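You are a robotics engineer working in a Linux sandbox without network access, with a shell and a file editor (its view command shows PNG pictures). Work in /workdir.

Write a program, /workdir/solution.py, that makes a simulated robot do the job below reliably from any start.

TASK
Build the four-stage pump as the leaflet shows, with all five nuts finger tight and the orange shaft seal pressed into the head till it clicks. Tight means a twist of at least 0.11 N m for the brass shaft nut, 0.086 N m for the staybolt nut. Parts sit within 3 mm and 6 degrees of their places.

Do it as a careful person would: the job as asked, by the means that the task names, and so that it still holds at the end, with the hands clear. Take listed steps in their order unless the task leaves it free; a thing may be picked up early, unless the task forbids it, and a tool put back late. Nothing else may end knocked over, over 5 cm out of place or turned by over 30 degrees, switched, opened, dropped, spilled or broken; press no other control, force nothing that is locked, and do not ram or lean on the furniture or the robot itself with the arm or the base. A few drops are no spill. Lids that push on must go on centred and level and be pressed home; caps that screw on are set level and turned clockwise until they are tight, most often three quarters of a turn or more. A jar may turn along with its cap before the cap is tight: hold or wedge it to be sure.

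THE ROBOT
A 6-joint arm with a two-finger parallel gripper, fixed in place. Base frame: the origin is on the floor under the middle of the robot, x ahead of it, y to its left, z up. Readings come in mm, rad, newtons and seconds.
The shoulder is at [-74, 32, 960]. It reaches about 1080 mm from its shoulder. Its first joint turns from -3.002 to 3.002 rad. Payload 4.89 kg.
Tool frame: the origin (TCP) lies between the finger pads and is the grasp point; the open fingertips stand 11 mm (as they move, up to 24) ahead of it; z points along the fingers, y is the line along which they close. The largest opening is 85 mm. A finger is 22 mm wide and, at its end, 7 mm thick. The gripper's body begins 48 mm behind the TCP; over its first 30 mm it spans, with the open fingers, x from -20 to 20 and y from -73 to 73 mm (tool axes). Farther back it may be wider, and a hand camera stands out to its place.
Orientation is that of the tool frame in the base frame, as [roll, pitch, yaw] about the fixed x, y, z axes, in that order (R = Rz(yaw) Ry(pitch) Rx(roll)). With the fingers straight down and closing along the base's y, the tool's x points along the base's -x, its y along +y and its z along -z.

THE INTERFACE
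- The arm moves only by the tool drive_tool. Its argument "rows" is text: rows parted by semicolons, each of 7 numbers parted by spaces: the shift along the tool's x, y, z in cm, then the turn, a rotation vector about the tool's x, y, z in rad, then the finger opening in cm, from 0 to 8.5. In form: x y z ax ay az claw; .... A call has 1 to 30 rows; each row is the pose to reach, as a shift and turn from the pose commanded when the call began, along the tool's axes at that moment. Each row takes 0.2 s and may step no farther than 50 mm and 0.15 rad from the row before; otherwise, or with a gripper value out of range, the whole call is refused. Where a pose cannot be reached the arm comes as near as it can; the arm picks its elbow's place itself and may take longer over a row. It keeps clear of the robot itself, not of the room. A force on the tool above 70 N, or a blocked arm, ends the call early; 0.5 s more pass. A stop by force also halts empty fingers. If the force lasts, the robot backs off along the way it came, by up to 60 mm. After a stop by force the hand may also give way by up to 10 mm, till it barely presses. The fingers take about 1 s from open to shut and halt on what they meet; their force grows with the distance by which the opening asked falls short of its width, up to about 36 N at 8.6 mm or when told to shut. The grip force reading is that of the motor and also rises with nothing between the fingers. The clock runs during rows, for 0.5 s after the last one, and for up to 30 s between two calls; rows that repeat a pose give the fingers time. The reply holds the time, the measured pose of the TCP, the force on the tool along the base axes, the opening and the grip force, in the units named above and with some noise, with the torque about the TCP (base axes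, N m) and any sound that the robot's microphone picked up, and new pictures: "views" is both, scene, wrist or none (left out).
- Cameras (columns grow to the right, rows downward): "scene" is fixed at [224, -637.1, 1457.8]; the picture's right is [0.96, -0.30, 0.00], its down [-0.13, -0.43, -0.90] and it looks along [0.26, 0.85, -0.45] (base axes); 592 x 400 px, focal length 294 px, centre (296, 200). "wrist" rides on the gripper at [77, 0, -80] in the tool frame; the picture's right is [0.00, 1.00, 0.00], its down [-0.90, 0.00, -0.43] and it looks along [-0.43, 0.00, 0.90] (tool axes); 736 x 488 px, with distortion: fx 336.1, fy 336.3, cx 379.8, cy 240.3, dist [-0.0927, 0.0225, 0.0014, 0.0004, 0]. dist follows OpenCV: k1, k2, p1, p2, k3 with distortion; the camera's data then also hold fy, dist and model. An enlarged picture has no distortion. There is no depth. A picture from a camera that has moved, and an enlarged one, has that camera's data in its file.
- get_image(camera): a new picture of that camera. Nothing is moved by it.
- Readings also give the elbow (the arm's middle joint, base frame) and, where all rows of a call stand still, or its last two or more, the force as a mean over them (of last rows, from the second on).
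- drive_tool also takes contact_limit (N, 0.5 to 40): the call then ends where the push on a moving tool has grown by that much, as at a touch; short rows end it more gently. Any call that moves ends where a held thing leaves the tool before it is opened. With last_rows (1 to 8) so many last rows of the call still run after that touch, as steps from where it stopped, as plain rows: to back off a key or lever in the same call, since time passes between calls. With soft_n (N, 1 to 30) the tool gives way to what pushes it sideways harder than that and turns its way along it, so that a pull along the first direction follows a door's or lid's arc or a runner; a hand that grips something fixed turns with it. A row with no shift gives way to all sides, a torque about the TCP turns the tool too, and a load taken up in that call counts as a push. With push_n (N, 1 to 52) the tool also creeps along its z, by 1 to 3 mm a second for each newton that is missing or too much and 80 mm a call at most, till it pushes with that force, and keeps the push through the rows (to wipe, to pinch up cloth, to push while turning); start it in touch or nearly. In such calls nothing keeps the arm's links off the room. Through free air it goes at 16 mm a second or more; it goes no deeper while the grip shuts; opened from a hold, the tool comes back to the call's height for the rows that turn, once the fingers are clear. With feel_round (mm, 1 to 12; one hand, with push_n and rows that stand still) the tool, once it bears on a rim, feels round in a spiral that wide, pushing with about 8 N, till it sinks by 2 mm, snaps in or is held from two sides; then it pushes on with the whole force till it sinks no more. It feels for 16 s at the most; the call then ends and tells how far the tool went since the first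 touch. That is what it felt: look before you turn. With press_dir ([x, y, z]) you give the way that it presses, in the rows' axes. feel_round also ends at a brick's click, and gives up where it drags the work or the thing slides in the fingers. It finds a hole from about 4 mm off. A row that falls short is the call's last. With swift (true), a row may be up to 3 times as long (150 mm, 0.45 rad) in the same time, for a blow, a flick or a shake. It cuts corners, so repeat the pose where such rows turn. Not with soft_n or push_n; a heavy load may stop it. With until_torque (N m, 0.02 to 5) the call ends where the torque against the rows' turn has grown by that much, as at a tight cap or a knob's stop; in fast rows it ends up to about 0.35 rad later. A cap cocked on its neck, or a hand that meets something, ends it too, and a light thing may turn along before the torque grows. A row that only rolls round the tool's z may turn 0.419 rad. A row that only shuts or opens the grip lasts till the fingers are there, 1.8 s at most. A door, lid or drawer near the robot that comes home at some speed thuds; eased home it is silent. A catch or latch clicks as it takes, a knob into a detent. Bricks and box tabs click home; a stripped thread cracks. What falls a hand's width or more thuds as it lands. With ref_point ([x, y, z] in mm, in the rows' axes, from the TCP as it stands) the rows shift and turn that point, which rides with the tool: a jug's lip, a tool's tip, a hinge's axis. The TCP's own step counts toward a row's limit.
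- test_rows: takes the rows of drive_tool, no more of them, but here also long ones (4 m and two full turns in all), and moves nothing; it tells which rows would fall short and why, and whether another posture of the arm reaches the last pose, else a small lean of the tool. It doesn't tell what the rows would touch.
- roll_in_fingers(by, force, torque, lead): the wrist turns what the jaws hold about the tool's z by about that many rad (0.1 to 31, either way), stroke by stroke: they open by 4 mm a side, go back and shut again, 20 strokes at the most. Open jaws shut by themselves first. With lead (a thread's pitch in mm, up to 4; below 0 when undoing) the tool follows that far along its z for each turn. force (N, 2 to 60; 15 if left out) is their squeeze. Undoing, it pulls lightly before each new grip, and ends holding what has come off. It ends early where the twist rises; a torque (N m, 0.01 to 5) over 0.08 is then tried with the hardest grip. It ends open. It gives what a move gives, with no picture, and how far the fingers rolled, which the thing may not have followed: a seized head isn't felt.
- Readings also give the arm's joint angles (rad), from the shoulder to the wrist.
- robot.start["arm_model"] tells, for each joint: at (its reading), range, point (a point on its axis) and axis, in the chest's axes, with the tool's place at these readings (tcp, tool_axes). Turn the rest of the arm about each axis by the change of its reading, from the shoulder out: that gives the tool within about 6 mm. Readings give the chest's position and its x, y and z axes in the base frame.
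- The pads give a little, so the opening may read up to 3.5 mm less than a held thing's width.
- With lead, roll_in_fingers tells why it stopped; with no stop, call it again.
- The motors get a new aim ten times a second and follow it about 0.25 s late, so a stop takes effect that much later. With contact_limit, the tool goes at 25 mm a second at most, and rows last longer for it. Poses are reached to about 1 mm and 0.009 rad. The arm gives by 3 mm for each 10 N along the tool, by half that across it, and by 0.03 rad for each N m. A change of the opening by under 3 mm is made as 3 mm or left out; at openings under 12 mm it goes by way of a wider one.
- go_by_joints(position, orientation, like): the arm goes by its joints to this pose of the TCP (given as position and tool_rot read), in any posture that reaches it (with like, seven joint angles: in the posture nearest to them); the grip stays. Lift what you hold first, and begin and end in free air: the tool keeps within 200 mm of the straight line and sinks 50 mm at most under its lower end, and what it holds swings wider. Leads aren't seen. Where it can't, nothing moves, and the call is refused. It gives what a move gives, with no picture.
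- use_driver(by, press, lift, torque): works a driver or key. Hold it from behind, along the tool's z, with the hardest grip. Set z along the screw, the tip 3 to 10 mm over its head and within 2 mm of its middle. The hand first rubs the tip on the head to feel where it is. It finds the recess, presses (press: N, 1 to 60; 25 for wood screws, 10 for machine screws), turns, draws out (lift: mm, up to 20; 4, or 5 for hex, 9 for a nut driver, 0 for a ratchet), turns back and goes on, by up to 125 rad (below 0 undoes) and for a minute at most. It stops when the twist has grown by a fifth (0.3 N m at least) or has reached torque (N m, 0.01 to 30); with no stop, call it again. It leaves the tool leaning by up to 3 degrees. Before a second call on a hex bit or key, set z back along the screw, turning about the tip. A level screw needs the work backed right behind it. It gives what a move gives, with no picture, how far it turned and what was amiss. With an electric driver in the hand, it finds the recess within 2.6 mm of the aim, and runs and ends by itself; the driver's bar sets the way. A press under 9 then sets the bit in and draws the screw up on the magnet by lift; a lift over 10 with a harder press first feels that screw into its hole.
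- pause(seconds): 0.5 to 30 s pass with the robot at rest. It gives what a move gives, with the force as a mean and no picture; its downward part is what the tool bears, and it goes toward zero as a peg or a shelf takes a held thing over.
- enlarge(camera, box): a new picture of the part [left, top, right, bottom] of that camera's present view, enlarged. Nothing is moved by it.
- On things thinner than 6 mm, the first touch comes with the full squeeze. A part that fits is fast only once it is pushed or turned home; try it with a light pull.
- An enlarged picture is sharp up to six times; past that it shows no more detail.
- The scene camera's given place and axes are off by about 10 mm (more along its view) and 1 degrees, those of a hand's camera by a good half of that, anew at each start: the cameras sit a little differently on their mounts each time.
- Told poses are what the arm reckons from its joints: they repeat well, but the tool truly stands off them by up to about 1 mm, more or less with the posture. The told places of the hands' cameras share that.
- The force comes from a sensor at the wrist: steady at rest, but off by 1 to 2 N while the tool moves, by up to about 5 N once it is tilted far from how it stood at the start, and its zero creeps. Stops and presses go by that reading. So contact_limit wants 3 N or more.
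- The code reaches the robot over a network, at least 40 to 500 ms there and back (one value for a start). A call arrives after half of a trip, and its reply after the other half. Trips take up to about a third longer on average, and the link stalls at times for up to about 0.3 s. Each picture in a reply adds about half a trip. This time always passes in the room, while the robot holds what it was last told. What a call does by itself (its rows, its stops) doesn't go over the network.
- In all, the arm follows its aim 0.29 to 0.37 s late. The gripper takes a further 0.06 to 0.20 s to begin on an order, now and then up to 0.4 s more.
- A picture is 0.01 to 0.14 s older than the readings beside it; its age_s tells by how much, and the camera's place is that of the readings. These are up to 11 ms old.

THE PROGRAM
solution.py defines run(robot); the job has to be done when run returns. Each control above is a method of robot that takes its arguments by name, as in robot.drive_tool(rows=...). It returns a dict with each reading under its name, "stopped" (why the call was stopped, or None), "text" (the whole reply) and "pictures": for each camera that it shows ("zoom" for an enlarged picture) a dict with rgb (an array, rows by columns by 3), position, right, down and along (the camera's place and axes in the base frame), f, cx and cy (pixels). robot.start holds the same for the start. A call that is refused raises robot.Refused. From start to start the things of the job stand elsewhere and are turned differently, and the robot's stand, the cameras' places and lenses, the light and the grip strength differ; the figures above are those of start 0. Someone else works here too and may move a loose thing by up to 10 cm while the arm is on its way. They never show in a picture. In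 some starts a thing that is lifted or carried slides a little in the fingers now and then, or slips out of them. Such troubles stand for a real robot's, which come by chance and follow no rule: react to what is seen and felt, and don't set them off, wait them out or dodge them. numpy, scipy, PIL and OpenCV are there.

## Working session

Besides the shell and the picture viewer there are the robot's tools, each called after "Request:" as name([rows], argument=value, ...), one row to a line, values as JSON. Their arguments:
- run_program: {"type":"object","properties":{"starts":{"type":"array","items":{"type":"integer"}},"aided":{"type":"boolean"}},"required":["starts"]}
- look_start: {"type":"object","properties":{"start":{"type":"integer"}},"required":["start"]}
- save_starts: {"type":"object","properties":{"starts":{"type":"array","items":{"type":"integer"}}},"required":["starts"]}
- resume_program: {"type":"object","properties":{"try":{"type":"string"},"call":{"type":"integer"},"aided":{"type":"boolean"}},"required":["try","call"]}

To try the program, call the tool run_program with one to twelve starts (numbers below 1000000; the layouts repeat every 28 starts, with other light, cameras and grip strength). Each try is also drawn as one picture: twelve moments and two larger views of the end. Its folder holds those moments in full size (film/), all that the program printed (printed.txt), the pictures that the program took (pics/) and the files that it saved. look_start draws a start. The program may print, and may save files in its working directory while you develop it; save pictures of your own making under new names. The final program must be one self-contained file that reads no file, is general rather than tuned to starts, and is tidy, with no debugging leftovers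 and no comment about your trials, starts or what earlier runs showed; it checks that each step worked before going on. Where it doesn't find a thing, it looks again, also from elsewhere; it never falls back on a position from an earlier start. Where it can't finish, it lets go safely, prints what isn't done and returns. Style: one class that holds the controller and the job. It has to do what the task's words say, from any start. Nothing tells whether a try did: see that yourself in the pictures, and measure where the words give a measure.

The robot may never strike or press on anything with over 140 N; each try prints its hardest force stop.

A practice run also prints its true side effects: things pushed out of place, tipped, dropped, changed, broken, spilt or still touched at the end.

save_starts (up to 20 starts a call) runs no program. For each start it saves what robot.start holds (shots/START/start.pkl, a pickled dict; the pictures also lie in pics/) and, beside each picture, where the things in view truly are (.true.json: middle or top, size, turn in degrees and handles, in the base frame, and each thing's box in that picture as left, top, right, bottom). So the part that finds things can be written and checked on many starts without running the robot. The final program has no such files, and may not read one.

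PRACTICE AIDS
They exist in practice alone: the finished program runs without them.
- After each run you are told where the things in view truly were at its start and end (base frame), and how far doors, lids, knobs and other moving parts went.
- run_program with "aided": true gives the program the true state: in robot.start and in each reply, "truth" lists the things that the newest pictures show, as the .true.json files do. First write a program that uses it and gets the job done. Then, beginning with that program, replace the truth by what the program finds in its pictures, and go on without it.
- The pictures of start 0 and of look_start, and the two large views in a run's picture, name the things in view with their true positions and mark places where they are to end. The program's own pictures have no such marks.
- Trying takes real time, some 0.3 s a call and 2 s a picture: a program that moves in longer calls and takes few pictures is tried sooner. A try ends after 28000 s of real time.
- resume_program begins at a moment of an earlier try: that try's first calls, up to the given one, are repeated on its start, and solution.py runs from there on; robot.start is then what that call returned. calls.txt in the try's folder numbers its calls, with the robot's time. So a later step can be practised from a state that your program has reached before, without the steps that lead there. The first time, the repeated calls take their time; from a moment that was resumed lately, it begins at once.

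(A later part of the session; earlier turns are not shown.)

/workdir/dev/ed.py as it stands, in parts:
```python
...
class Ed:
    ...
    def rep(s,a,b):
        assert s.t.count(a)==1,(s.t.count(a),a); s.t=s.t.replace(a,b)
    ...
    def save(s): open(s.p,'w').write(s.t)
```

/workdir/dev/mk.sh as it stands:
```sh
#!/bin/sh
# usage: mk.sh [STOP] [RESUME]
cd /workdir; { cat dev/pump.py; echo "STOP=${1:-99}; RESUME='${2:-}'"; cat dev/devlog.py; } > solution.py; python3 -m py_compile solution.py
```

```bash
cd /workdir && cat dev/ed.py && python3 - <<'E'
import sys; sys.path.insert(0,'dev')
from ed import Ed
e=Ed()
e.rep("        if score > 0.5:\n            self.parts = [part","        if score > (0.42 if name == \"sleeve\" else 0.5):\n            self.parts = [part")
e.rep("        if score < 0.4:\n            self.parts, self.last_seen","        if score < 0.38:\n            self.parts, self.last_seen")
e.save()
E
dev/mk.sh; ls runs | tail -5; cat dev/fits.py
```

```text
import re
class Ed:
    def __init__(s,p='/workdir/dev/pump.py'): s.p=p; s.t=open(p).read()
    def rep(s,a,b):
        assert s.t.count(a)==1,(s.t.count(a),a); s.t=s.t.replace(a,b)
    def fn(s,name,new):
        m=re.search(r'^( *)def %s\('%name,s.t,re.M); assert m,name; ind=len(m.group(1))
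        rest=s.t[m.end():]; e=re.search(r'\n\n+(?= {0,%d}\S)'%ind,rest); end=m.end()+(e.start() if e else len(rest))
        s.t=s.t[:m.start()]+new.strip('\n')+s.t[end:] if new.strip() else s.t[:m.start()]+s.t[end:].lstrip('\n')
    def save(s): open(s.p,'w').write(s.t)
019_start0
020_start0
021_start0
021_start21
021_start7
import sys,glob,pickle,os
sys.path.insert(0,'/workdir/dev')
from pump import *
np.set_printoptions(precision=2,suppress=True,linewidth=220)
def fits(pat,who=None,name=None):
    for d in sorted(glob.glob('runs/'+pat)):
        if not os.path.exists(d+'/fits.pkl'): continue
        zs=sorted(glob.glob(d+'/pics/*_zoom.png'),key=lambda f:int(os.path.basename(f).split('_')[0]))
        for f in pickle.load(open(d+'/fits.pkl','rb')):
            if who and f['who'] not in who or name and f['name'] not in name: continue
            f['file']=zs[f['z']-1]; f['run']=d[5:]; yield f
def view(f): return Record(**f['view'],rgb=cv2.imread(f['file'])[...,::-1].astype(np.float32))
def pic(f,res=None,edges=None,gamma=1,txt=''):
    v=view(f); res=res or f['res']; im=(255*(v.rgb[...,::-1]/255)**gamma).astype(np.uint8).copy()
    E=KINDS[f['name']].edges if edges is None else edges
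    for u in project(v,E[:,:3]@res[1].T+res[2]):
        if np.abs(u).max()<5000: cv2.circle(im,(int(u[0]*16),int(u[1]*16)),30,(0,0,255) if f['name']!='seal' else (0,255,0),-1,cv2.LINE_AA,4)
    cv2.putText(im,'%s %d %s %.2f %s'%(f['run'],f['n'],f['who'][:5],res[0],txt),(4,24),0,0.8,(0,255,255),2); return im
def sheet(ims,cols,w=480,path='out/a.jpg'):
    ims=[cv2.resize(i,(w,int(w*488/736)),interpolation=cv2.INTER_AREA) for i in ims]
    while len(ims)%cols: ims.append(ims[0]*0)
    cv2.imwrite(path,np.vstack([np.hstack(ims[i:i+cols]) for i in range(0,len(ims),cols)]),[cv2.IMWRITE_JPEG_QUALITY,88])
if __name__=='__main__':
    a=sys.argv[1:]+['','','','','']
    F=list(fits(a[0],a[1].split(',') if a[1] else None,a[2].split(',') if a[2] else None))
    if a[3]: F=[f for f in F if eval(a[3])]
    print(len(F)); sheet([pic(f) for f in F[:24]],4)
```

View /workdir/start0/pics/000_scene.png

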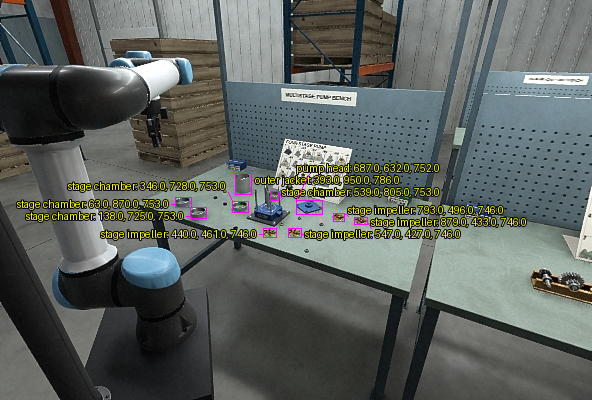

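Request:
run_program(starts=[0,1,2,3,4,5,6,7,8,9,10,21], aided=true)

```text
start 0: the program ran to its end; ended at 1570 s after 447 calls; force stops 0; side effects: none; picture: runs/022_start0/film.png
truly, at the start (base frame, mm): stage chamber middle [346.0, 728.0, 753.0], turned 143.0 degrees; stage impeller middle [879.0, 433.0, 746.0], turned -80.0 degrees; spacer sleeve middle [275.0, 799.0, 745.0], turned 145.0 degrees; stage chamber middle [539.0, 805.0, 753.0], turned 57.0 degrees; stage impeller middle [793.0, 496.0, 746.0], turned -73.0 degrees; spacer sleeve middle [299.0, 537.0, 745.0], turned 77.0 degrees; stage chamber middle [138.0, 725.0, 753.0], turned 52.0 degrees; stage impeller middle [440.0, 461.0, 746.0], turned 36.0 degrees; spacer sleeve middle [231.0, 891.0, 745.0], turned 140.0 degrees; stage chamber middle [63.0, 870.0, 753.0], turned -169.0 degrees; stage impeller middle [547.0, 427.0, 746.0], turned -161.0 degrees; outer jacket middle [393.0, 950.0, 786.0], turned 44.0 degrees; pump head middle [687.0, 632.0, 752.0], turned 104.0 degrees; brass shaft nut middle [287.0, 958.0, 745.0], turned 174.0 degrees; orange shaft seal middle [484.0, 736.0, 745.0], turned 68.0 degrees; staybolt nut middle [606.0, 539.0, 745.0], turned -163.0 degrees
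truly, at the end (base frame, mm): outer jacket middle [470.0, 612.0, 829.0], turned 29.0 degrees; pump head middle [471.0, 612.0, 885.0], turned 135.0 degrees; orange shaft seal middle [471.0, 612.0, 897.0], turned 74.0 degrees; staybolt nut middle [470.0, 668.0, 889.0], turned 82.0 degrees; staybolt nut middle [470.0, 555.0, 889.0], turned 154.0 degrees; staybolt nut middle [414.0, 612.0, 890.0], turned 168.0 degrees; staybolt nut middle [527.0, 612.0, 889.0], turned -43.0 degrees
The pump is built.
[]

start 1: the program ran to its end; ended at 1550 s after 431 calls; force stops 0; side effects: none; picture: runs/022_start1/film.png
truly, at the start (base frame, mm): stage chamber middle [550.0, 702.0, 753.0], turned -172.0 degrees; stage impeller middle [813.0, 533.0, 746.0], turned -38.0 degrees; spacer sleeve middle [338.0, 502.0, 745.0], turned -34.0 degrees; stage chamber middle [281.0, 872.0, 753.0], turned 178.0 degrees; stage impeller middle [827.0, 341.0, 746.0], turned -147.0 degrees; spacer sleeve middle [128.0, 711.0, 745.0], turned 36.0 degrees; stage chamber middle [251.0, 694.0, 753.0], turned -151.0 degrees; stage impeller middle [464.0, 333.0, 746.0], turned -144.0 degrees; spacer sleeve middle [156.0, 859.0, 745.0], turned -137.0 degrees; stage chamber middle [121.0, 956.0, 753.0], turned -43.0 degrees; stage impeller middle [655.0, 371.0, 746.0], turned 103.0 degrees; outer jacket middle [447.0, 820.0, 786.0], turned 53.0 degrees; pump head middle [657.0, 602.0, 752.0], turned 30.0 degrees; brass shaft nut middle [140.0, 643.0, 745.0], turned -10.0 degrees; orange shaft seal middle [542.0, 405.0, 745.0], turned 140.0 degrees; staybolt nut middle [576.0, 343.0, 745.0], turned -21.0 degrees
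truly, at the end (base frame, mm): outer jacket middle [435.0, 577.0, 829.0], turned 39.0 degrees; pump head middle [435.0, 577.0, 884.0], turned 45.0 degrees; orange shaft seal middle [435.0, 577.0, 897.0], turned 158.0 degrees; staybolt nut middle [378.0, 576.0, 889.0], turned -129.0 degrees; staybolt nut middle [435.0, 633.0, 889.0], turned -26.0 degrees; staybolt nut middle [435.0, 520.0, 889.0], turned -21.0 degrees; staybolt nut middle [491.0, 576.0, 889.0], turned 50.0 degrees
The pump is built.
['12:the part sits badly in the fingers', '13:the grip missed the head', "13:the head isn't where it was"]

start 2: the program ran to its end; ended at 1433 s after 404 calls; force stops 0; side effects: none; picture: runs/022_start2/film.png
truly, at the start (base frame, mm): stage chamber middle [111.0, 777.0, 753.0], turned -36.0 degrees; stage impeller middle [733.0, 141.0, 746.0], turned -37.0 degrees; spacer sleeve middle [385.0, 759.0, 745.0], turned -119.0 degrees; stage chamber middle [354.0, 857.0, 753.0], turned -7.0 degrees; stage impeller middle [347.0, 660.0, 746.0], turned 17.0 degrees; spacer sleeve middle [185.0, 668.0, 745.0], turned -166.0 degrees; stage chamber middle [332.0, 489.0, 753.0], turned -61.0 degrees; stage impeller middle [670.0, 518.0, 746.0], turned -125.0 degrees; spacer sleeve middle [180.0, 739.0, 745.0], turned -102.0 degrees; stage chamber middle [248.0, 605.0, 753.0], turned -172.0 degrees; stage impeller middle [553.0, 299.0, 746.0], turned -154.0 degrees; outer jacket middle [217.0, 935.0, 786.0], turned 109.0 degrees; pump head middle [857.0, 481.0, 752.0], turned 116.0 degrees; brass shaft nut middle [271.0, 733.0, 745.0], turned 42.0 degrees; orange shaft seal middle [617.0, 472.0, 745.0], turned -40.0 degrees; staybolt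 nut middle [672.0, 359.0, 745.0], turned -51.0 degrees
truly, at the end (base frame, mm): outer jacket middle [470.0, 541.0, 829.0], turned 74.0 degrees; pump head middle [471.0, 541.0, 885.0], turned 135.0 degrees; orange shaft seal middle [471.0, 541.0, 897.0], turned -25.0 degrees; staybolt nut middle [414.0, 541.0, 890.0], turned 19.0 degrees; staybolt nut middle [527.0, 541.0, 889.0], turned 137.0 degrees; staybolt nut middle [470.0, 484.0, 889.0], turned 165.0 degrees; staybolt nut middle [470.0, 598.0, 889.0], turned 159.0 degrees; leaflet middle [723.0, 803.0, 873.0], turned -38.0 degrees
The pump is built.
[]

start 3: the program ran to its end; ended at 980 s after 403 calls; force stops 0; side effects: none; picture: runs/022_start3/film.png
truly, at the start (base frame, mm): stage chamber middle [325.0, 556.0, 753.0], turned 135.0 degrees; stage impeller middle [568.0, 230.0, 746.0], turned -133.0 degrees; spacer sleeve middle [538.0, 620.0, 745.0], turned 128.0 degrees; stage chamber middle [297.0, 715.0, 753.0], turned 149.0 degrees; stage impeller middle [678.0, 165.0, 746.0], turned 67.0 degrees; spacer sleeve middle [227.0, 661.0, 745.0], turned -170.0 degrees; stage chamber middle [199.0, 569.0, 753.0], turned 135.0 degrees; stage impeller middle [593.0, 321.0, 746.0], turned -62.0 degrees; spacer sleeve middle [588.0, 632.0, 745.0], turned 155.0 degrees; stage chamber middle [97.0, 677.0, 753.0], turned 43.0 degrees; stage impeller middle [938.0, 355.0, 746.0], turned -41.0 degrees; outer jacket middle [410.0, 809.0, 786.0], turned 157.0 degrees; pump head middle [725.0, 448.0, 752.0], turned -55.0 degrees; brass shaft nut middle [323.0, 452.0, 745.0], turned 138.0 degrees; orange shaft seal middle [513.0, 375.0, 745.0], turned 120.0 degrees; staybolt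 nut middle [817.0, 265.0, 745.0], turned 60.0 degrees
truly, at the end (base frame, mm): stage chamber middle [471.0, 470.0, 862.0], turned 130.0 degrees; stage impeller middle [470.0, 470.0, 862.0], turned 15.0 degrees; outer jacket middle [470.0, 471.0, 829.0], turned 139.0 degrees; pump head middle [725.0, 448.0, 752.0], turned -55.0 degrees; orange shaft seal middle [513.0, 375.0, 745.0], turned 120.0 degrees; staybolt nut middle [667.0, 344.0, 745.0], turned -98.0 degrees; staybolt nut middle [647.0, 541.0, 745.0], turned 72.0 degrees; leaflet middle [758.0, 744.0, 873.0], turned -45.0 degrees
Stopped: the head could not be fitted. Not fitted: head, staybolt nut, staybolt nut, staybolt nut, staybolt nut, seal.
['9:the chamber slipped out of the fingers', '13:the fingers were stopped above the seal', '13:the fingers were stopped above the seal', '13:the fingers were stopped above the seal', '13:the fingers were stopped above the seal', '13:the fingers were stopped above the seal', '13:the fingers were stopped above the seal', '13:the fingers were stopped above the seal', '13:the fingers were stopped above the seal']

start 4: the program ran to its end; ended at 1512 s after 424 calls; force stops 0; side effects: none; picture: runs/022_start4/film.png
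truly, at the start (base frame, mm): stage chamber middle [613.0, 449.0, 753.0], turned 80.0 degrees; stage impeller middle [744.0, 209.0, 746.0], turned -91.0 degrees; spacer sleeve middle [495.0, 412.0, 745.0], turned -122.0 degrees; stage chamber middle [240.0, 560.0, 753.0], turned 44.0 degrees; stage impeller middle [454.0, 342.0, 746.0], turned -31.0 degrees; spacer sleeve middle [322.0, 503.0, 745.0], turned -136.0 degrees; stage chamber middle [116.0, 762.0, 753.0], turned -119.0 degrees; stage impeller middle [538.0, 264.0, 746.0], turned -179.0 degrees; spacer sleeve middle [529.0, 757.0, 745.0], turned -165.0 degrees; stage chamber middle [264.0, 737.0, 753.0], turned 12.0 degrees; stage impeller middle [362.0, 440.0, 746.0], turned -8.0 degrees; outer jacket middle [346.0, 629.0, 786.0], turned -104.0 degrees; pump head middle [645.0, 622.0, 752.0], turned 150.0 degrees; orange shaft seal middle [769.0, 502.0, 745.0], turned -48.0 degrees; staybolt nut middle [757.0, 432.0, 745.0], turned 4.0 degrees; staybolt nut middle [665.0, 250.0, 745.0], turned -16.0 degrees
truly, at the end (base frame, mm): outer jacket middle [470.0, 541.0, 829.0], turned -120.0 degrees; pump head middle [471.0, 541.0, 885.0], turned 135.0 degrees; orange shaft seal middle [471.0, 541.0, 897.0], turned -32.0 degrees; staybolt nut middle [470.0, 598.0, 889.0], turned -79.0 degrees; staybolt nut middle [527.0, 541.0, 889.0], turned 70.0 degrees; staybolt nut middle [414.0, 541.0, 890.0], turned 125.0 degrees; staybolt nut middle [470.0, 484.0, 889.0], turned 92.0 degrees
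The pump is built.
['2:the sleeve slipped out of the fingers', '2:the part caught on its way down', '8:the sleeve slipped out of the fingers']

start 5: the program ran to its end; ended at 1134 s after 429 calls; force stops 0; side effects: none; picture: runs/022_start5/film.png
truly, at the start (base frame, mm): stage chamber middle [383.0, 485.0, 753.0], turned 89.0 degrees; stage impeller middle [496.0, 366.0, 746.0], turned 52.0 degrees; spacer sleeve middle [421.0, 716.0, 745.0], turned 179.0 degrees; stage chamber middle [523.0, 815.0, 753.0], turned -133.0 degrees; stage impeller middle [998.0, 247.0, 746.0], turned 53.0 degrees; spacer sleeve middle [384.0, 752.0, 745.0], turned -108.0 degrees; stage chamber middle [476.0, 662.0, 753.0], turned 134.0 degrees; stage impeller middle [903.0, 340.0, 746.0], turned -130.0 degrees; spacer sleeve middle [333.0, 660.0, 745.0], turned 35.0 degrees; stage chamber middle [663.0, 653.0, 753.0], turned -167.0 degrees; stage impeller middle [692.0, 456.0, 746.0], turned 133.0 degrees; outer jacket middle [344.0, 852.0, 786.0], turned -103.0 degrees; pump head middle [832.0, 476.0, 752.0], turned 64.0 degrees; staybolt nut middle [864.0, 246.0, 745.0], turned -165.0 degrees; staybolt nut middle [714.0, 560.0, 745.0], turned 152.0 degrees; staybolt nut middle [729.0, 297.0, 745.0], turned 71.0 degrees
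truly, at the end (base frame, mm): outer jacket middle [576.0, 506.0, 829.0], turned -129.0 degrees; pump head middle [577.0, 506.0, 888.0], turned 45.0 degrees; staybolt nut middle [393.0, 562.0, 745.0], turned -121.0 degrees; staybolt nut middle [520.0, 506.0, 898.0], turned -168.0 degrees
Stopped: the staybolt nut could not be fitted. Not fitted: staybolt nut, staybolt nut, staybolt nut, seal.
['4:the grip missed the impeller', "7:the impeller isn't where it was", "15:the nut didn't get tight", '15:the part caught on its way down', '15:the part caught on its way down', '15:the part caught on its way down', '15:the part caught on its way down', '15:the part caught on its way down', '15:the part caught on its way down', '15:the part caught on its way down']

start 6: the program ran to its end; ended at 1603 s after 410 calls; force stops 0; side effects: none; picture: runs/022_start6/film.png
truly, at the start (base frame, mm): stage chamber middle [76.0, 770.0, 753.0], turned -117.0 degrees; stage impeller middle [668.0, 236.0, 746.0], turned 157.0 degrees; stage chamber middle [396.0, 942.0, 753.0], turned -3.0 degrees; stage impeller middle [343.0, 447.0, 746.0], turned 103.0 degrees; spacer sleeve middle [526.0, 648.0, 745.0], turned 121.0 degrees; stage chamber middle [329.0, 827.0, 753.0], turned -49.0 degrees; stage impeller middle [783.0, 371.0, 746.0], turned 22.0 degrees; spacer sleeve middle [410.0, 748.0, 745.0], turned 145.0 degrees; stage chamber middle [253.0, 652.0, 753.0], turned -108.0 degrees; stage impeller middle [537.0, 360.0, 746.0], turned 8.0 degrees; outer jacket middle [99.0, 911.0, 786.0], turned 43.0 degrees; pump head middle [840.0, 253.0, 752.0], turned -62.0 degrees; brass shaft nut middle [295.0, 560.0, 745.0], turned -173.0 degrees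; orange shaft seal middle [473.0, 701.0, 745.0], turned -47.0 degrees; staybolt nut middle [558.0, 758.0, 745.0], turned 162.0 degrees; staybolt nut middle [609.0, 300.0, 745.0], turned 48.0 degrees
truly, at the end (base frame, mm): outer jacket middle [435.0, 576.0, 829.0], turned -6.0 degrees; pump head middle [435.0, 577.0, 885.0], turned -45.0 degrees; orange shaft seal middle [435.0, 577.0, 897.0], turned -34.0 degrees; staybolt nut middle [435.0, 520.0, 889.0], turned 20.0 degrees; staybolt nut middle [491.0, 576.0, 889.0], turned 136.0 degrees; staybolt nut middle [378.0, 576.0, 890.0], turned 26.0 degrees; staybolt nut middle [435.0, 633.0, 889.0], turned 136.0 degrees
The pump is built.
['4:the part caught on its way down']

start 7: the program ran to its end; ended at 1569 s after 441 calls; force stops 0; side effects: none; picture: runs/022_start7/film.png
truly, at the start (base frame, mm): stage chamber middle [618.0, -370.0, 753.0], turned 173.0 degrees; stage impeller middle [279.0, -326.0, 746.0], turned 159.0 degrees; spacer sleeve middle [303.0, -494.0, 745.0], turned 157.0 degrees; stage chamber middle [548.0, -112.0, 753.0], turned -109.0 degrees; stage impeller middle [387.0, -551.0, 746.0], turned -43.0 degrees; spacer sleeve middle [279.0, -120.0, 745.0], turned 2.0 degrees; stage chamber middle [502.0, -241.0, 753.0], turned 13.0 degrees; stage impeller middle [296.0, -231.0, 746.0], turned 151.0 degrees; spacer sleeve middle [533.0, -328.0, 745.0], turned -99.0 degrees; stage chamber middle [370.0, -118.0, 753.0], turned -72.0 degrees; stage impeller middle [487.0, -696.0, 746.0], turned -16.0 degrees; outer jacket middle [475.0, 10.0, 786.0], turned 173.0 degrees; pump head middle [553.0, -543.0, 752.0], turned 52.0 degrees; brass shaft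 nut middle [610.0, 54.0, 745.0], turned -88.0 degrees; orange shaft seal middle [256.0, -486.0, 745.0], turned -177.0 degrees; staybolt nut middle [524.0, -796.0, 745.0], turned 35.0 degrees
truly, at the end (base frame, mm): outer jacket middle [415.0, -400.0, 829.0], turned -177.0 degrees; pump head middle [416.0, -400.0, 884.0], turned 90.0 degrees; orange shaft seal middle [416.0, -400.0, 897.0], turned -100.0 degrees; staybolt nut middle [375.0, -440.0, 889.0], turned -81.0 degrees; staybolt nut middle [455.0, -360.0, 889.0], turned -87.0 degrees; staybolt nut middle [455.0, -440.0, 889.0], turned 82.0 degrees; staybolt nut middle [375.0, -360.0, 889.0], turned -87.0 degrees
The pump is built.
[]

start 8: the program ran to its end; ended at 2482 s after 655 calls; force stops 0; side effects: none; picture: runs/022_start8/film.png
truly, at the start (base frame, mm): stage chamber middle [415.0, 724.0, 753.0], turned -130.0 degrees; stage impeller middle [640.0, 651.0, 746.0], turned 67.0 degrees; spacer sleeve middle [193.0, 732.0, 745.0], turned 123.0 degrees; stage chamber middle [503.0, 793.0, 753.0], turned 76.0 degrees; stage impeller middle [624.0, 230.0, 746.0], turned 63.0 degrees; spacer sleeve middle [484.0, 362.0, 745.0], turned 82.0 degrees; stage chamber middle [354.0, 465.0, 753.0], turned -85.0 degrees; stage impeller middle [671.0, 311.0, 746.0], turned 143.0 degrees; spacer sleeve middle [195.0, 798.0, 745.0], turned -86.0 degrees; stage chamber middle [148.0, 659.0, 753.0], turned -9.0 degrees; stage impeller middle [557.0, 383.0, 746.0], turned -149.0 degrees; outer jacket middle [351.0, 981.0, 786.0], turned -23.0 degrees; pump head middle [692.0, 523.0, 752.0], turned -31.0 degrees; brass shaft nut middle [271.0, 597.0, 745.0], turned -143.0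 degrees; orange shaft seal middle [399.0, 359.0, 745.0], turned -166.0 degrees; staybolt nut middle [590.0, 585.0, 745.0], turned -175.0 degrees
truly, at the end (base frame, mm): outer jacket middle [470.0, 541.0, 829.0], turned -55.0 degrees; pump head middle [471.0, 541.0, 885.0], turned -45.0 degrees; orange shaft seal middle [399.0, 359.0, 745.0], turned -166.0 degrees; staybolt nut middle [414.0, 541.0, 890.0], turned -103.0 degrees; staybolt nut middle [373.0, 583.0, 748.0], turned -109.0 degrees; staybolt nut middle [279.0, 534.0, 745.0], turned -112.0 degrees
Stopped: the staybolt nut could not be fitted. Not fitted: staybolt nut, staybolt nut, staybolt nut, seal.
['0:the chamber slipped out of the fingers', '3:the chamber slipped out of the fingers', "15:the nut didn't get tight", '15:the part caught on its way down', '15:the part caught on its way down', "15:the nut didn't get tight", "15:the nut didn't get tight", "15:the nut didn't get tight", "15:the nut didn't get tight", '15:the part caught on its way down']

start 9: the program ran to its end; ended at 1526 s after 429 calls; force stops 0; side effects: none; picture: runs/022_start9/film.png
truly, at the start (base frame, mm): stage chamber middle [415.0, 789.0, 753.0], turned -169.0 degrees; stage impeller middle [536.0, 426.0, 746.0], turned 46.0 degrees; spacer sleeve middle [547.0, 760.0, 745.0], turned -87.0 degrees; stage chamber middle [290.0, 866.0, 753.0], turned 100.0 degrees; stage impeller middle [357.0, 336.0, 746.0], turned 62.0 degrees; spacer sleeve middle [525.0, 575.0, 745.0], turned -51.0 degrees; stage chamber middle [220.0, 546.0, 753.0], turned -134.0 degrees; stage impeller middle [736.0, 229.0, 746.0], turned -168.0 degrees; spacer sleeve middle [238.0, 668.0, 745.0], turned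 135.0 degrees; stage chamber middle [187.0, 764.0, 753.0], turned -106.0 degrees; stage impeller middle [510.0, 252.0, 746.0], turned 42.0 degrees; outer jacket middle [181.0, 937.0, 786.0], turned 45.0 degrees; pump head middle [603.0, 526.0, 752.0], turned -55.0 degrees; brass shaft nut middle [296.0, 426.0, 745.0], turned -89.0 degrees; orange shaft seal middle [532.0, 668.0, 745.0], turned 29.0 degrees; staybolt nut middle [345.0, 412.0, 745.0], turned -55.0 degrees
truly, at the end (base frame, mm): outer jacket middle [399.0, 541.0, 829.0], turned -70.0 degrees; pump head middle [400.0, 541.0, 885.0], turned -45.0 degrees; orange shaft seal middle [400.0, 541.0, 897.0], turned 25.0 degrees; staybolt nut middle [456.0, 541.0, 889.0], turned -45.0 degrees; staybolt nut middle [343.0, 541.0, 890.0], turned 38.0 degrees; staybolt nut middle [400.0, 484.0, 889.0], turned -35.0 degrees; staybolt nut middle [400.0, 598.0, 889.0], turned 23.0 degrees
The pump is built.
['0:the grip missed the chamber', "0:the chamber isn't where it was", '0:nudge']

start 10: the program ran to its end; ended at 1698 s after 442 calls; force stops 0; side effects: none; picture: runs/022_start10/film.png
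truly, at the start (base frame, mm): stage chamber middle [386.0, 949.0, 753.0], turned 75.0 degrees; stage impeller middle [607.0, 303.0, 746.0], turned 34.0 degrees; spacer sleeve middle [316.0, 517.0, 745.0], turned 6.0 degrees; stage chamber middle [211.0, 604.0, 753.0], turned 31.0 degrees; stage impeller middle [625.0, 401.0, 746.0], turned -131.0 degrees; spacer sleeve middle [539.0, 733.0, 745.0], turned -177.0 degrees; stage chamber middle [415.0, 379.0, 753.0], turned -82.0 degrees; stage impeller middle [754.0, 258.0, 746.0], turned -97.0 degrees; spacer sleeve middle [423.0, 808.0, 745.0], turned 41.0 degrees; stage chamber middle [374.0, 704.0, 753.0], turned 165.0 degrees; stage impeller middle [584.0, 623.0, 746.0], turned -28.0 degrees; outer jacket middle [182.0, 785.0, 786.0], turned -63.0 degrees; pump head middle [749.0, 505.0, 752.0], turned -35.0 degrees; brass shaft nut middle [352.0, 552.0, 745.0], turned 75.0 degrees; orange shaft seal middle [932.0, 355.0, 745.0], turned -31.0 degrees; staybolt nut middle [851.0, 551.0, 745.0], turned -60.0 degrees
truly, at the end (base frame, mm): outer jacket middle [506.0, 506.0, 829.0], turned -87.0 degrees; pump head middle [506.0, 506.0, 885.0], turned -45.0 degrees; orange shaft seal middle [506.0, 506.0, 897.0], turned 11.0 degrees; staybolt nut middle [506.0, 449.0, 889.0], turned 102.0 degrees; staybolt nut middle [506.0, 562.0, 889.0], turned 40.0 degrees; staybolt nut middle [562.0, 506.0, 889.0], turned -150.0 degrees; staybolt nut middle [449.0, 506.0, 889.0], turned -179.0 degrees
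The pump is built.
[]

start 21: the program ran to its end; ended at 1519 s after 424 calls; force stops 0; side effects: none; picture: runs/022_start21/film.png
truly, at the start (base frame, mm): stage chamber middle [592.0, 58.0, 753.0], turned 129.0 degrees; stage impeller middle [548.0, -262.0, 746.0], turned 47.0 degrees; spacer sleeve middle [755.0, 21.0, 745.0], turned 25.0 degrees; stage chamber middle [626.0, 171.0, 753.0], turned -85.0 degrees; stage impeller middle [678.0, -577.0, 746.0], turned -170.0 degrees; spacer sleeve middle [338.0, -90.0, 745.0], turned -3.0 degrees; stage chamber middle [469.0, 103.0, 753.0], turned 87.0 degrees; stage impeller middle [647.0, -97.0, 746.0], turned 143.0 degrees; spacer sleeve middle [815.0, 194.0, 745.0], turned 162.0 degrees; stage chamber middle [359.0, 114.0, 753.0], turned 137.0 degrees; stage impeller middle [406.0, -561.0, 746.0], turned -25.0 degrees; outer jacket middle [539.0, 402.0, 786.0], turned 101.0 degrees; pump head middle [678.0, -271.0, 752.0], turned 140.0 degrees; orange shaft seal middle [346.0, -139.0, 745.0], turned -125.0 degrees; staybolt nut middle [423.0, -426.0, 745.0], turned 147.0 degrees; staybolt nut middle [443.0, -336.0, 745.0], turned -65.0 degrees
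truly, at the end (base frame, mm): outer jacket middle [515.0, -100.0, 829.0], turned 70.0 degrees; pump head middle [516.0, -100.0, 885.0], turned 180.0 degrees; orange shaft seal middle [516.0, -100.0, 897.0], turned -75.0 degrees; staybolt nut middle [555.0, -140.0, 889.0], turned -89.0 degrees; staybolt nut middle [555.0, -60.0, 889.0], turned -150.0 degrees; staybolt nut middle [475.0, -140.0, 889.0], turned -30.0 degrees; staybolt nut middle [475.0, -60.0, 890.0], turned -17.0 degrees
The pump is built.
['1:the grip missed the impeller', "1:the impeller isn't where it was"]
```

View /workdir/runs/022_start0/film.png

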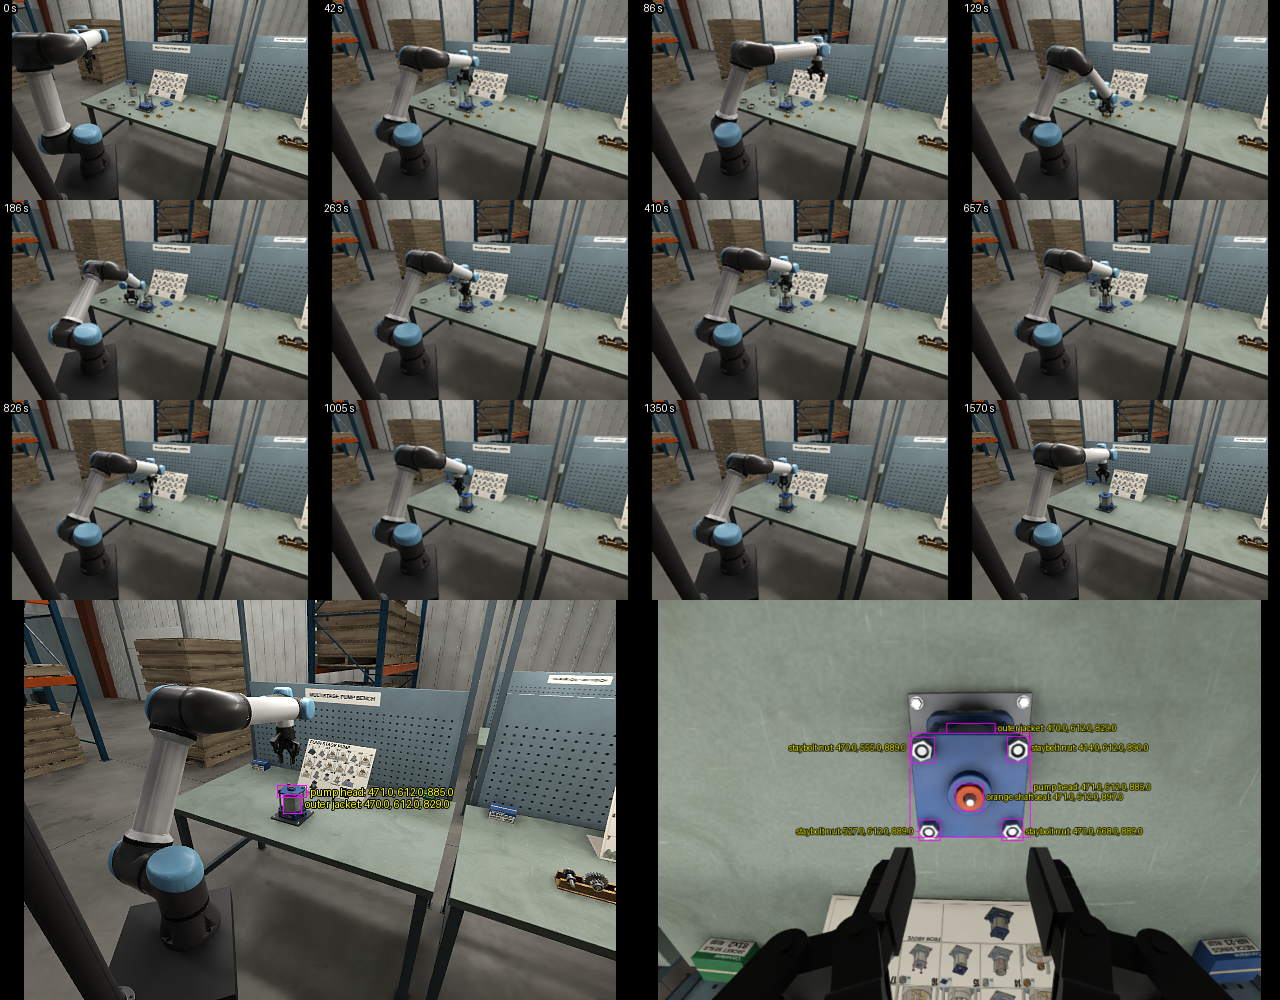

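```bash
cd /workdir && ls runs/022_start0 && awk '/STEP 11/,0' runs/022_start0/log.txt | cut -c1-260 | head -120
```

```text
calls.txt
film
film.png
fits.pkl
log.txt
pics
printed.txt
solution.py
state00.pkl
state01.pkl
state02.pkl
state03.pkl
state04.pkl
state05.pkl
state06.pkl
state07.pkl
state08.pkl
state09.pkl
state10.pkl
state11.pkl
state12.pkl
state13.pkl
state14.pkl
state15.pkl
state16.pkl
state17.pkl
state18.pkl
 258  468.7 STEP 11 shaft nut
 259  468.7 PICK shaft nut [286.96 958.9  740.13] r 985 {'swing': 0.0, 'lean': 0.45, 'direct': 0.0, 'cost': 58.81, 'opening': 34.7}
 260  468.7     drive  [285.4 955.7 878.9] F [-1.3, -0.6, -0.3] w 34.4 
 261  473.5 fit sight shaft nut 0.99 [286.74 958.44 740.13] d [-0.22 -0.47 -0.01] turn [0.   0.   0.09]
 262  473.5     drive {'contact_limit': 6} [285.4 955.6 769.2] F [-0.9, -0.2, 0.4] w 34.4 
 263  479.5     drive  [285.4 955.6 769.3] F [-0.7, 0.0, 0.5] w 18.7 
 264  481.6     drive  [285.5 955.5 788.6] F [-1.0, -0.3, -0.3] w 18.7 
 264  483.2 SET DOWN
 265  483.2     drive  [249.8 814.6 804.2] F [0.0, 0.8, -0.1] w 18.7 
 266  485.9     drive {'contact_limit': 5} [250.4 814.1 769.1] F [-1.0, 0.9, 0.7] w 18.7 stopped in row 2: the force on the tool changed by as much as was asked; the commanded pose now lies on the row's line, as far along as the tool got
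 266  488.6 LETGO shaft nut [-299.9    -9.93   -0.19] held [ 9.86 -0.   27.62]
 267  488.6     drive  [250.4 814.1 769.1] F [-1.1, 0.6, -0.3] w 28.1 
 268  490.4     drive  [250.2 814.1 879.4] F [-0.2, 0.2, -0.8] w 28.1 
 269  492.1 PICK shaft nut [251.03 817.14 740.13] r 839 {'swing': 0.0, 'lean': 0.0, 'direct': 1.0, 'cost': 0.5, 'opening': 34.7}
 270  492.1     drive  [251.3 817.1 876.9] F [0.3, -0.7, 0.3] w 35.3 
 271  494.6 fit sight shaft nut 0.98 [251.09 817.14 740.13] d [ 0.06  0.   -0.  ] turn [ 0.    0.   -0.25]
 272  494.6     drive {'contact_limit': 6} [251.2 817.6 767. ] F [0.1, 0.3, -0.2] w 35.3 
 273  500.5     drive  [251.2 817.6 767.1] F [0.4, 0.4, 0.3] w 18.7 
 274  502.3     drive  [251.  817.6 786.7] F [0.2, -0.5, -0.6] w 18.7 
 275  504.0     drive  [470.6 612.3 952.9] F [-0.2, -0.2, -0.5] w 18.7 
 276  508.3 fit inspect_load shaft nut 0.76 [469.96 611.56 926.36] d [ 0.45 -0.06 -0.43] turn [-0.04  0.06  0.15]
 277  508.3     drive  [470.2 612.1 942. ] F [1.1, -0.2, -0.9] w 18.7 
 278  509.9     drive  [470.3 612.1 942.1] F [0.7, -0.2, -0.7] w 18.7 
 279  511.2     drive {'contact_limit': 6} [470.5 612.1 905.7] F [0.9, -0.2, 0.0] w 18.7 stopped in row 2: the force on the tool changed by as much as was asked; the commanded pose now lies on the row's line, as far along as the tool got
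 280  513.8     roll_ {'by': 3, 'lead': 1.75, 'torque': 0.2} [469.7 611.7 904.9] F [-0.4, -1.0, -0.6] w 29.2 fingers rolled: 3.002 | strokes: 3
 281  530.5     drive  [469.7 611.7 904.9] F [0.0, -0.6, -0.5] w 29.2 
 282  531.8     roll_ {'by': 31, 'lead': 1.75, 'torque': 0.2} [469.6 611.7 900. ] F [1.0, -0.6, 0.1] w 29.2 fingers rolled: 17.453 | strokes: 7
 283  595.4     roll_ {'by': 31, 'lead': 1.75, 'torque': 0.2} [470.  612.  895.1] F [0.4, -0.2, -0.6] w 29.2 fingers rolled: 15.708 | strokes: 6
 284  656.5     roll_ {'by': 31, 'lead': 1.75, 'torque': 0.2} [470.2 612.1 894.9] F [0.2, -0.4, -0.8] w 29.2 fingers rolled: 1.815 | strokes: 3 | stopped: the twist at the wrist rose to the torque asked for
 285  680.8     drive  [470.2 612.  951. ] F [0.3, 0.1, -1.7] w 29.2 
 286  682.2     drive  [452.  594.4 956.4] F [0.1, 0.0, -1.7] w 50.4 
 287  685.0 fit find_on_pump shaft nut 0.71 [470.17 612.23 867.48] d [ 0.24  0.48 -0.65] turn [-0.4   0.07 32.67]
 287  685.0 ONPUMP [-0.17  0.51 -0.65] [('nut', [0.0, 0.0, 133.0], 0)]
 287  685.0 STEP 12 jacket
 288  685.0 PICK jacket [392.96 949.57 740.13] r 1006 {'swing': 1.22, 'lean': 0.45, 'direct': 0.0, 'cost': 58.25, 'opening': 19.6}
 289  685.0     drive  [352.4 959.6 871.3] F [-0.7, 0.1, -1.2] w 19.3 
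 290  689.6 fit sight jacket 0.51 [393.19 949.5  740.14] d [ 0.23 -0.07  0.01] turn [0. 0. 0.]
 291  689.6     drive {'contact_limit': 6} [352.6 960.2 834.3] F [-0.2, -0.3, -1.2] w 19.3 
 292  692.4     drive  [352.7 960.1 834.5] F [-0.3, -0.2, -0.9] w 4.9 
 293  694.5     drive  [352.6 960.5 853.5] F [-0.8, 0.4, -6.2] w 4.9 
 293  695.9 SET DOWN
 294  695.9     drive  [288.1 805.5 869.9] F [-0.1, 0.4, -5.8] w 4.9 
 295  698.6     drive {'contact_limit': 5} [288.1 805.6 834.5] F [-0.3, 0.1, -3.0] w 4.9 stopped in row 2: the force on the tool changed by as much as was asked; the commanded pose now lies on the row's line, as far along as the tool got
 295  701.2 LETGO jacket [-230.29   29.64    0.  ] held [ 37.06 -41.8   86.6 ]
 296  701.2     drive  [288.1 805.7 834.5] F [-1.0, 0.1, -0.8] w 14.0 
 297  702.9     drive  [287.9 805.4 871.6] F [-0.4, 0.1, -1.6] w 14.0 
 298  704.1 PICK jacket [328.78 795.81 740.13] r 840 {'swing': 1.05, 'lean': 0.0, 'direct': 1.0, 'cost': 0.19, 'opening': 19.6}
 299  704.1     drive  [291.8 816.2 876.7] F [0.2, -0.5, -0.9] w 20.0 
 300  706.7 fit sight jacket 0.66 [327.95 797.56 740.18] d [-0.83  1.76  0.04] turn [0. 0. 0.]
 301  706.7     drive {'contact_limit': 6} [291.2 817.7 839.9] F [-0.6, -0.4, -0.8] w 20.0 
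 302  709.5     drive  [291.2 817.6 839.9] F [0.1, -0.4, -0.3] w 4.0 
 303  711.3     drive  [291.5 817.2 860. ] F [-0.7, -0.6, -5.9] w 4.0 
 304  712.8     drive  [ 439.8  641.4 1026.2] F [-0.6, 0.0, -6.0] w 4.0 
 305  716.6 fit inspect_load jacket 0.40 [469.46 612.46 925.99] d [-0.13  0.93  0.61] turn [ 0.08 -0.11 -0.  ]
 306  716.6     drive  [ 440.6  640.1 1015.7] F [-0.1, -0.6, -5.1] w 4.0 
 307  718.3     drive  [ 440.6  640.3 1015.3] F [0.4, -0.6, -5.4] w 4.0 
 308  719.5     drive {'contact_limit': 12} [440.7 641.1 901.2] F [0.5, -0.3, -5.4] w 4.0 
 309  725.3     drive  [440.7 640.8 901.4] F [0.6, 0.2, -5.1] w 4.0 
 309  726.6 LETGO jacket [-0.28 -0.55 60.84] held [ -0.43 -40.87 100.45]
 310  726.6     drive  [440.7 640.9 901.1] F [0.2, 0.5, -1.4] w 12.8 
 311  728.2     drive  [441.4 640.7 951.3] F [-0.1, 0.7, -1.9] w 12.8 
 312  729.6     drive  [452.5 594.  955.3] F [0.3, 0.3, -1.1] w 50.0 
 313  731.5 fit find_on_pump jacket 0.86 [469.08 611.59 785.11] d [-0.85 -0.16  1.47] turn [ 0.03  0.19 -0.  ]
 313  731.5 ONPUMP [-0.49 -0.71  1.47] [('chamber', [0.0, -1.0, 78.0], 0), ('impeller', [0.0, 0.0, 122.0], 0), ('sleeve', [0.0, 0.0, 89.0], 0), ('chamber', [0.0, -1.0, 122.0], 0), ('impeller', [0.0, 0.0, 100.0], 0), ('sleeve', [0.0, -1.0, 67.0], 0), ('chamber'
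 313  731.5 STEP 13 head
 319  731.5 PICK staybolt nut [508.89 509.98 740.13] r 679 {'swing': 2.09, 'lean': 0.0, 'direct': 1.0, 'cost': 28.16, 'opening': 32.9}
 320  731.5     drive  [509.2 509.6 877.3] F [0.1, -0.4, -0.6] w 32.8 
 321  739.0 fit sight staybolt nut 0.99 [508.37 510.25 740.13] d [-0.52  0.27 -0.01] turn [0.   0.   0.25]
 322  739.0     drive {'contact_limit': 6} [508.6 510.3 767.2] F [1.0, 0.0, -0.4] w 32.8 
 323  744.8     drive  [508.6 510.3 767.2] F [0.6, -0.1, -0.9] w 16.7 
 324  746.8     drive  [508.4 510.2 787.3] F [0.6, -0.6, -1.4] w 16.7 
 324  748.4 SET DOWN
 325  748.4     drive  [553.9 441.6 801.9] F [0.5, 0.7, -1.5] w 16.7 
 326  752.7     drive {'contact_limit': 5} [555.1 441.9 767.2] F [1.1, -0.4, -0.6] w 16.7 stopped in row 2: the force on the tool changed by as much as was asked; the commanded pose now lies on the row's line, as far along as the tool got
 326  755.3 LETGO staybolt nut [180.33 -59.38   0.  ] held [-0.07 -0.   27.07]
 327  755.3     drive  [555.1 441.9 767.2] F [0.8, -0.6, -1.0] w 26.5 
 328  756.9     drive  [554.9 441.6 877.1] F [0.4, -0.1, -1.2] w 26.5 
 331  758.6 PICK head [687.27 631.69 740.13] r 890 {'swing': 0.35, 'lean': 0.0, 'direct': 1.0, 'cost': 0.16, 'opening': 56.0}
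 332  758.6     drive  [687.1 632.1 874.7] F [0.7, -0.2, -0.9] w 56.3 
 333  762.2 fit sight head 0.89 [687.12 632.02 740.16] d [-0.15  0.32  0.03] turn [0.   0.   0.16]
 334  762.2     drive {'contact_limit': 6} [687.1 631.9 777.4] F [1.1, -0.6, -0.8] w 56.3 
 335  767.7     drive  [687.1 631.9 777.7] F [0.2, -0.6, -0.5] w 40.0 
 336  769.8     drive  [686.9 632.2 797.6] F [0.2, -0.3, -4.5] w 40.0 
 337  771.4     drive  [470.2 612.1 963.3] F [0.4, 0.5, -4.5] w 40.0 
 338  775.1 fit inspect_load head 0.60 [470.27 612.29 925.37] d [ 0.03 -0.    0.36] turn [-0.07  0.52 -0.38]
 339  775.1     drive  [468.8 611.3 952.5] F [0.3, -0.5, -3.4] w 40.0 
 340  776.7     drive  [469.9 611.1 952.7] F [-0.1, -0.3, -3.4] w 40.0 
 341  778.0     drive {'contact_limit': 12} [470.3 611.6 909.7] F [1.2, -0.3, 0.5] w 39.6 
 341  780.8 LETGO head [  0.14   0.62 131.64] held [-0.05 -0.   37.93]
 342  780.8     drive  [470.1 611.6 909.7] F [0.6, -0.2, -0.9] w 49.7 
 343  782.8     drive  [469.9 611.4 950.6] F [1.0, -0.7, -1.2] w 49.7 
 344  784.1     drive  [452.4 594.4 955.7] F [0.2, -0.2, -1.3] w 49.7 
 345  786.1 fit find_on_pump head 0.56 [470.35 612.04 872.35] d [ 0.42  0.3  -0.78] turn [ 0.47 -0.13 -0.19]
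 345  786.1 ONPUMP [ 0.09  0.51 -0.78] [('head', [0.0, -1.0, 145.0], 0), ('nut', [0.0, 0.0, 133.0], 0)]
 345  786.1 STEP 14 staybolt nut
 346  786.1 PICK staybolt nut [553.7  281.06 740.13] r 568 {'swing': 0.0, 'lean': 0.0, 'direct': 1.0, 'cost': 0.86, 'opening': 32.9}
 347  786.1     drive  [554.1 281.  876.4] F [1.1, 0.2, -1.4] w 32.4 
 348  790.5 fit sight staybolt nut 0.99 [554.25 281.54 740.13] d [ 0.55  0.48 -0.  ] turn [0.   0.   0.34]
 349  790.5     drive {'contact_limit': 6} [554.7 281.3 766.9] F [0.9, -0.6, -0.6] w 32.4 
 350  796.3     drive  [554.7 281.3 767. ] F [0.8, -0.3, -0.7] w 16.7 
 351  798.4     drive  [554.5 281.4 786.8] F [0.5, -0.5, -2.0] w 16.7 
 352  800.1     drive  [525.2 611.5 953.5] F [0.3, 0.6, -2.1] w 16.7 
 353  804.4 fit inspect_load staybolt nut 0.95 [525.26 611.17 926.82] d [-0.   -0.23 -0.18] turn [-0.04  0.09  0.07]
 354  804.4     drive  [525.9 612.1 942. ] F [0.0, -0.8, -0.7] w 16.7 
 355  806.0     drive  [526.8 611.9 942. ] F [-0.2, -0.7, -0.6] w 16.7 
 356  807.2     drive {'contact_limit': 6} [526.7 612.  919.3] F [0.2, 0.0, -0.6] w 16.7 stopped in row 2: the force on the tool changed by as much as was asked; the commanded pose now lies on the row's line, as far along as the tool got
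 357  809.3     roll_ {'by': 3, 'lead': 1.5, 'torque': 0.2} [525.9 611.8 918.8] F [0.6, 0.0, -0.4] w 26.5 fingers rolled: 3.002 | strokes: 3
 358  826.2     drive  [526.8 611.3 918.6] F [0.2, 0.1, -1.1] w 26.5 
 359  827.5     drive  [526.8 611.3 918.6] F [0.4, 0.2, -1.2] w 26.5 
 360  828.8     drive  [526.1 611.9 918.4] F [0.1, -0.3, -1.1] w 26.5 
 361  830.0     roll_ {'by': 31, 'lead': 1.5, 'torque': 0.2} [526.8 612.4 913.6] F [0.2, 0.5, -1.3] w 26.5 fingers rolled: 17.453 | strokes: 7
 362  893.2     roll_ {'by': 31, 'lead': 1.5, 'torque': 0.2} [526.9 611.7 911.6] F [0.6, -0.7, -1.3] w 25.9 fingers rolled: 15.708 | strokes: 6
 363  954.8     roll_ {'by': 31, 'lead': 1.5, 'torque': 0.2} [526.7 611.5 911.8] F [0.3, -0.4, -1.2] w 25.9 fingers rolled: 0.89 | strokes: 2 | stopped: the twist at the wrist rose to the torque asked for
 364  978.5     drive  [526.6 611.6 950.7] F [1.0, -0.4, -1.6] w 25.9 
 365  979.7     drive  [508.4 593.8 956.4] F [1.0, -0.8, -1.3] w 50.4 
 366  982.8 fit find_on_pump staybolt nut 0.98 [526.84 612.09 884.12] d [ 0.35  0.43 -0.01] turn [-0.35  0.37 30.53]
 366  982.8 ONPUMP [-0.06  0.55 -0.01] []
 366  982.8 STEP 15 staybolt nut
 367  982.8 PICK staybolt nut [554.52 441.91 740.13] r 663 {'swing': 2.09, 'lean': 0.0, 'direct': 1.0, 'cost': 0.61, 'opening': 32.9}
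 368  982.8     drive  [555.1 441.9 877.2] F [0.5, 0.0, -1.0] w 33.1 
```

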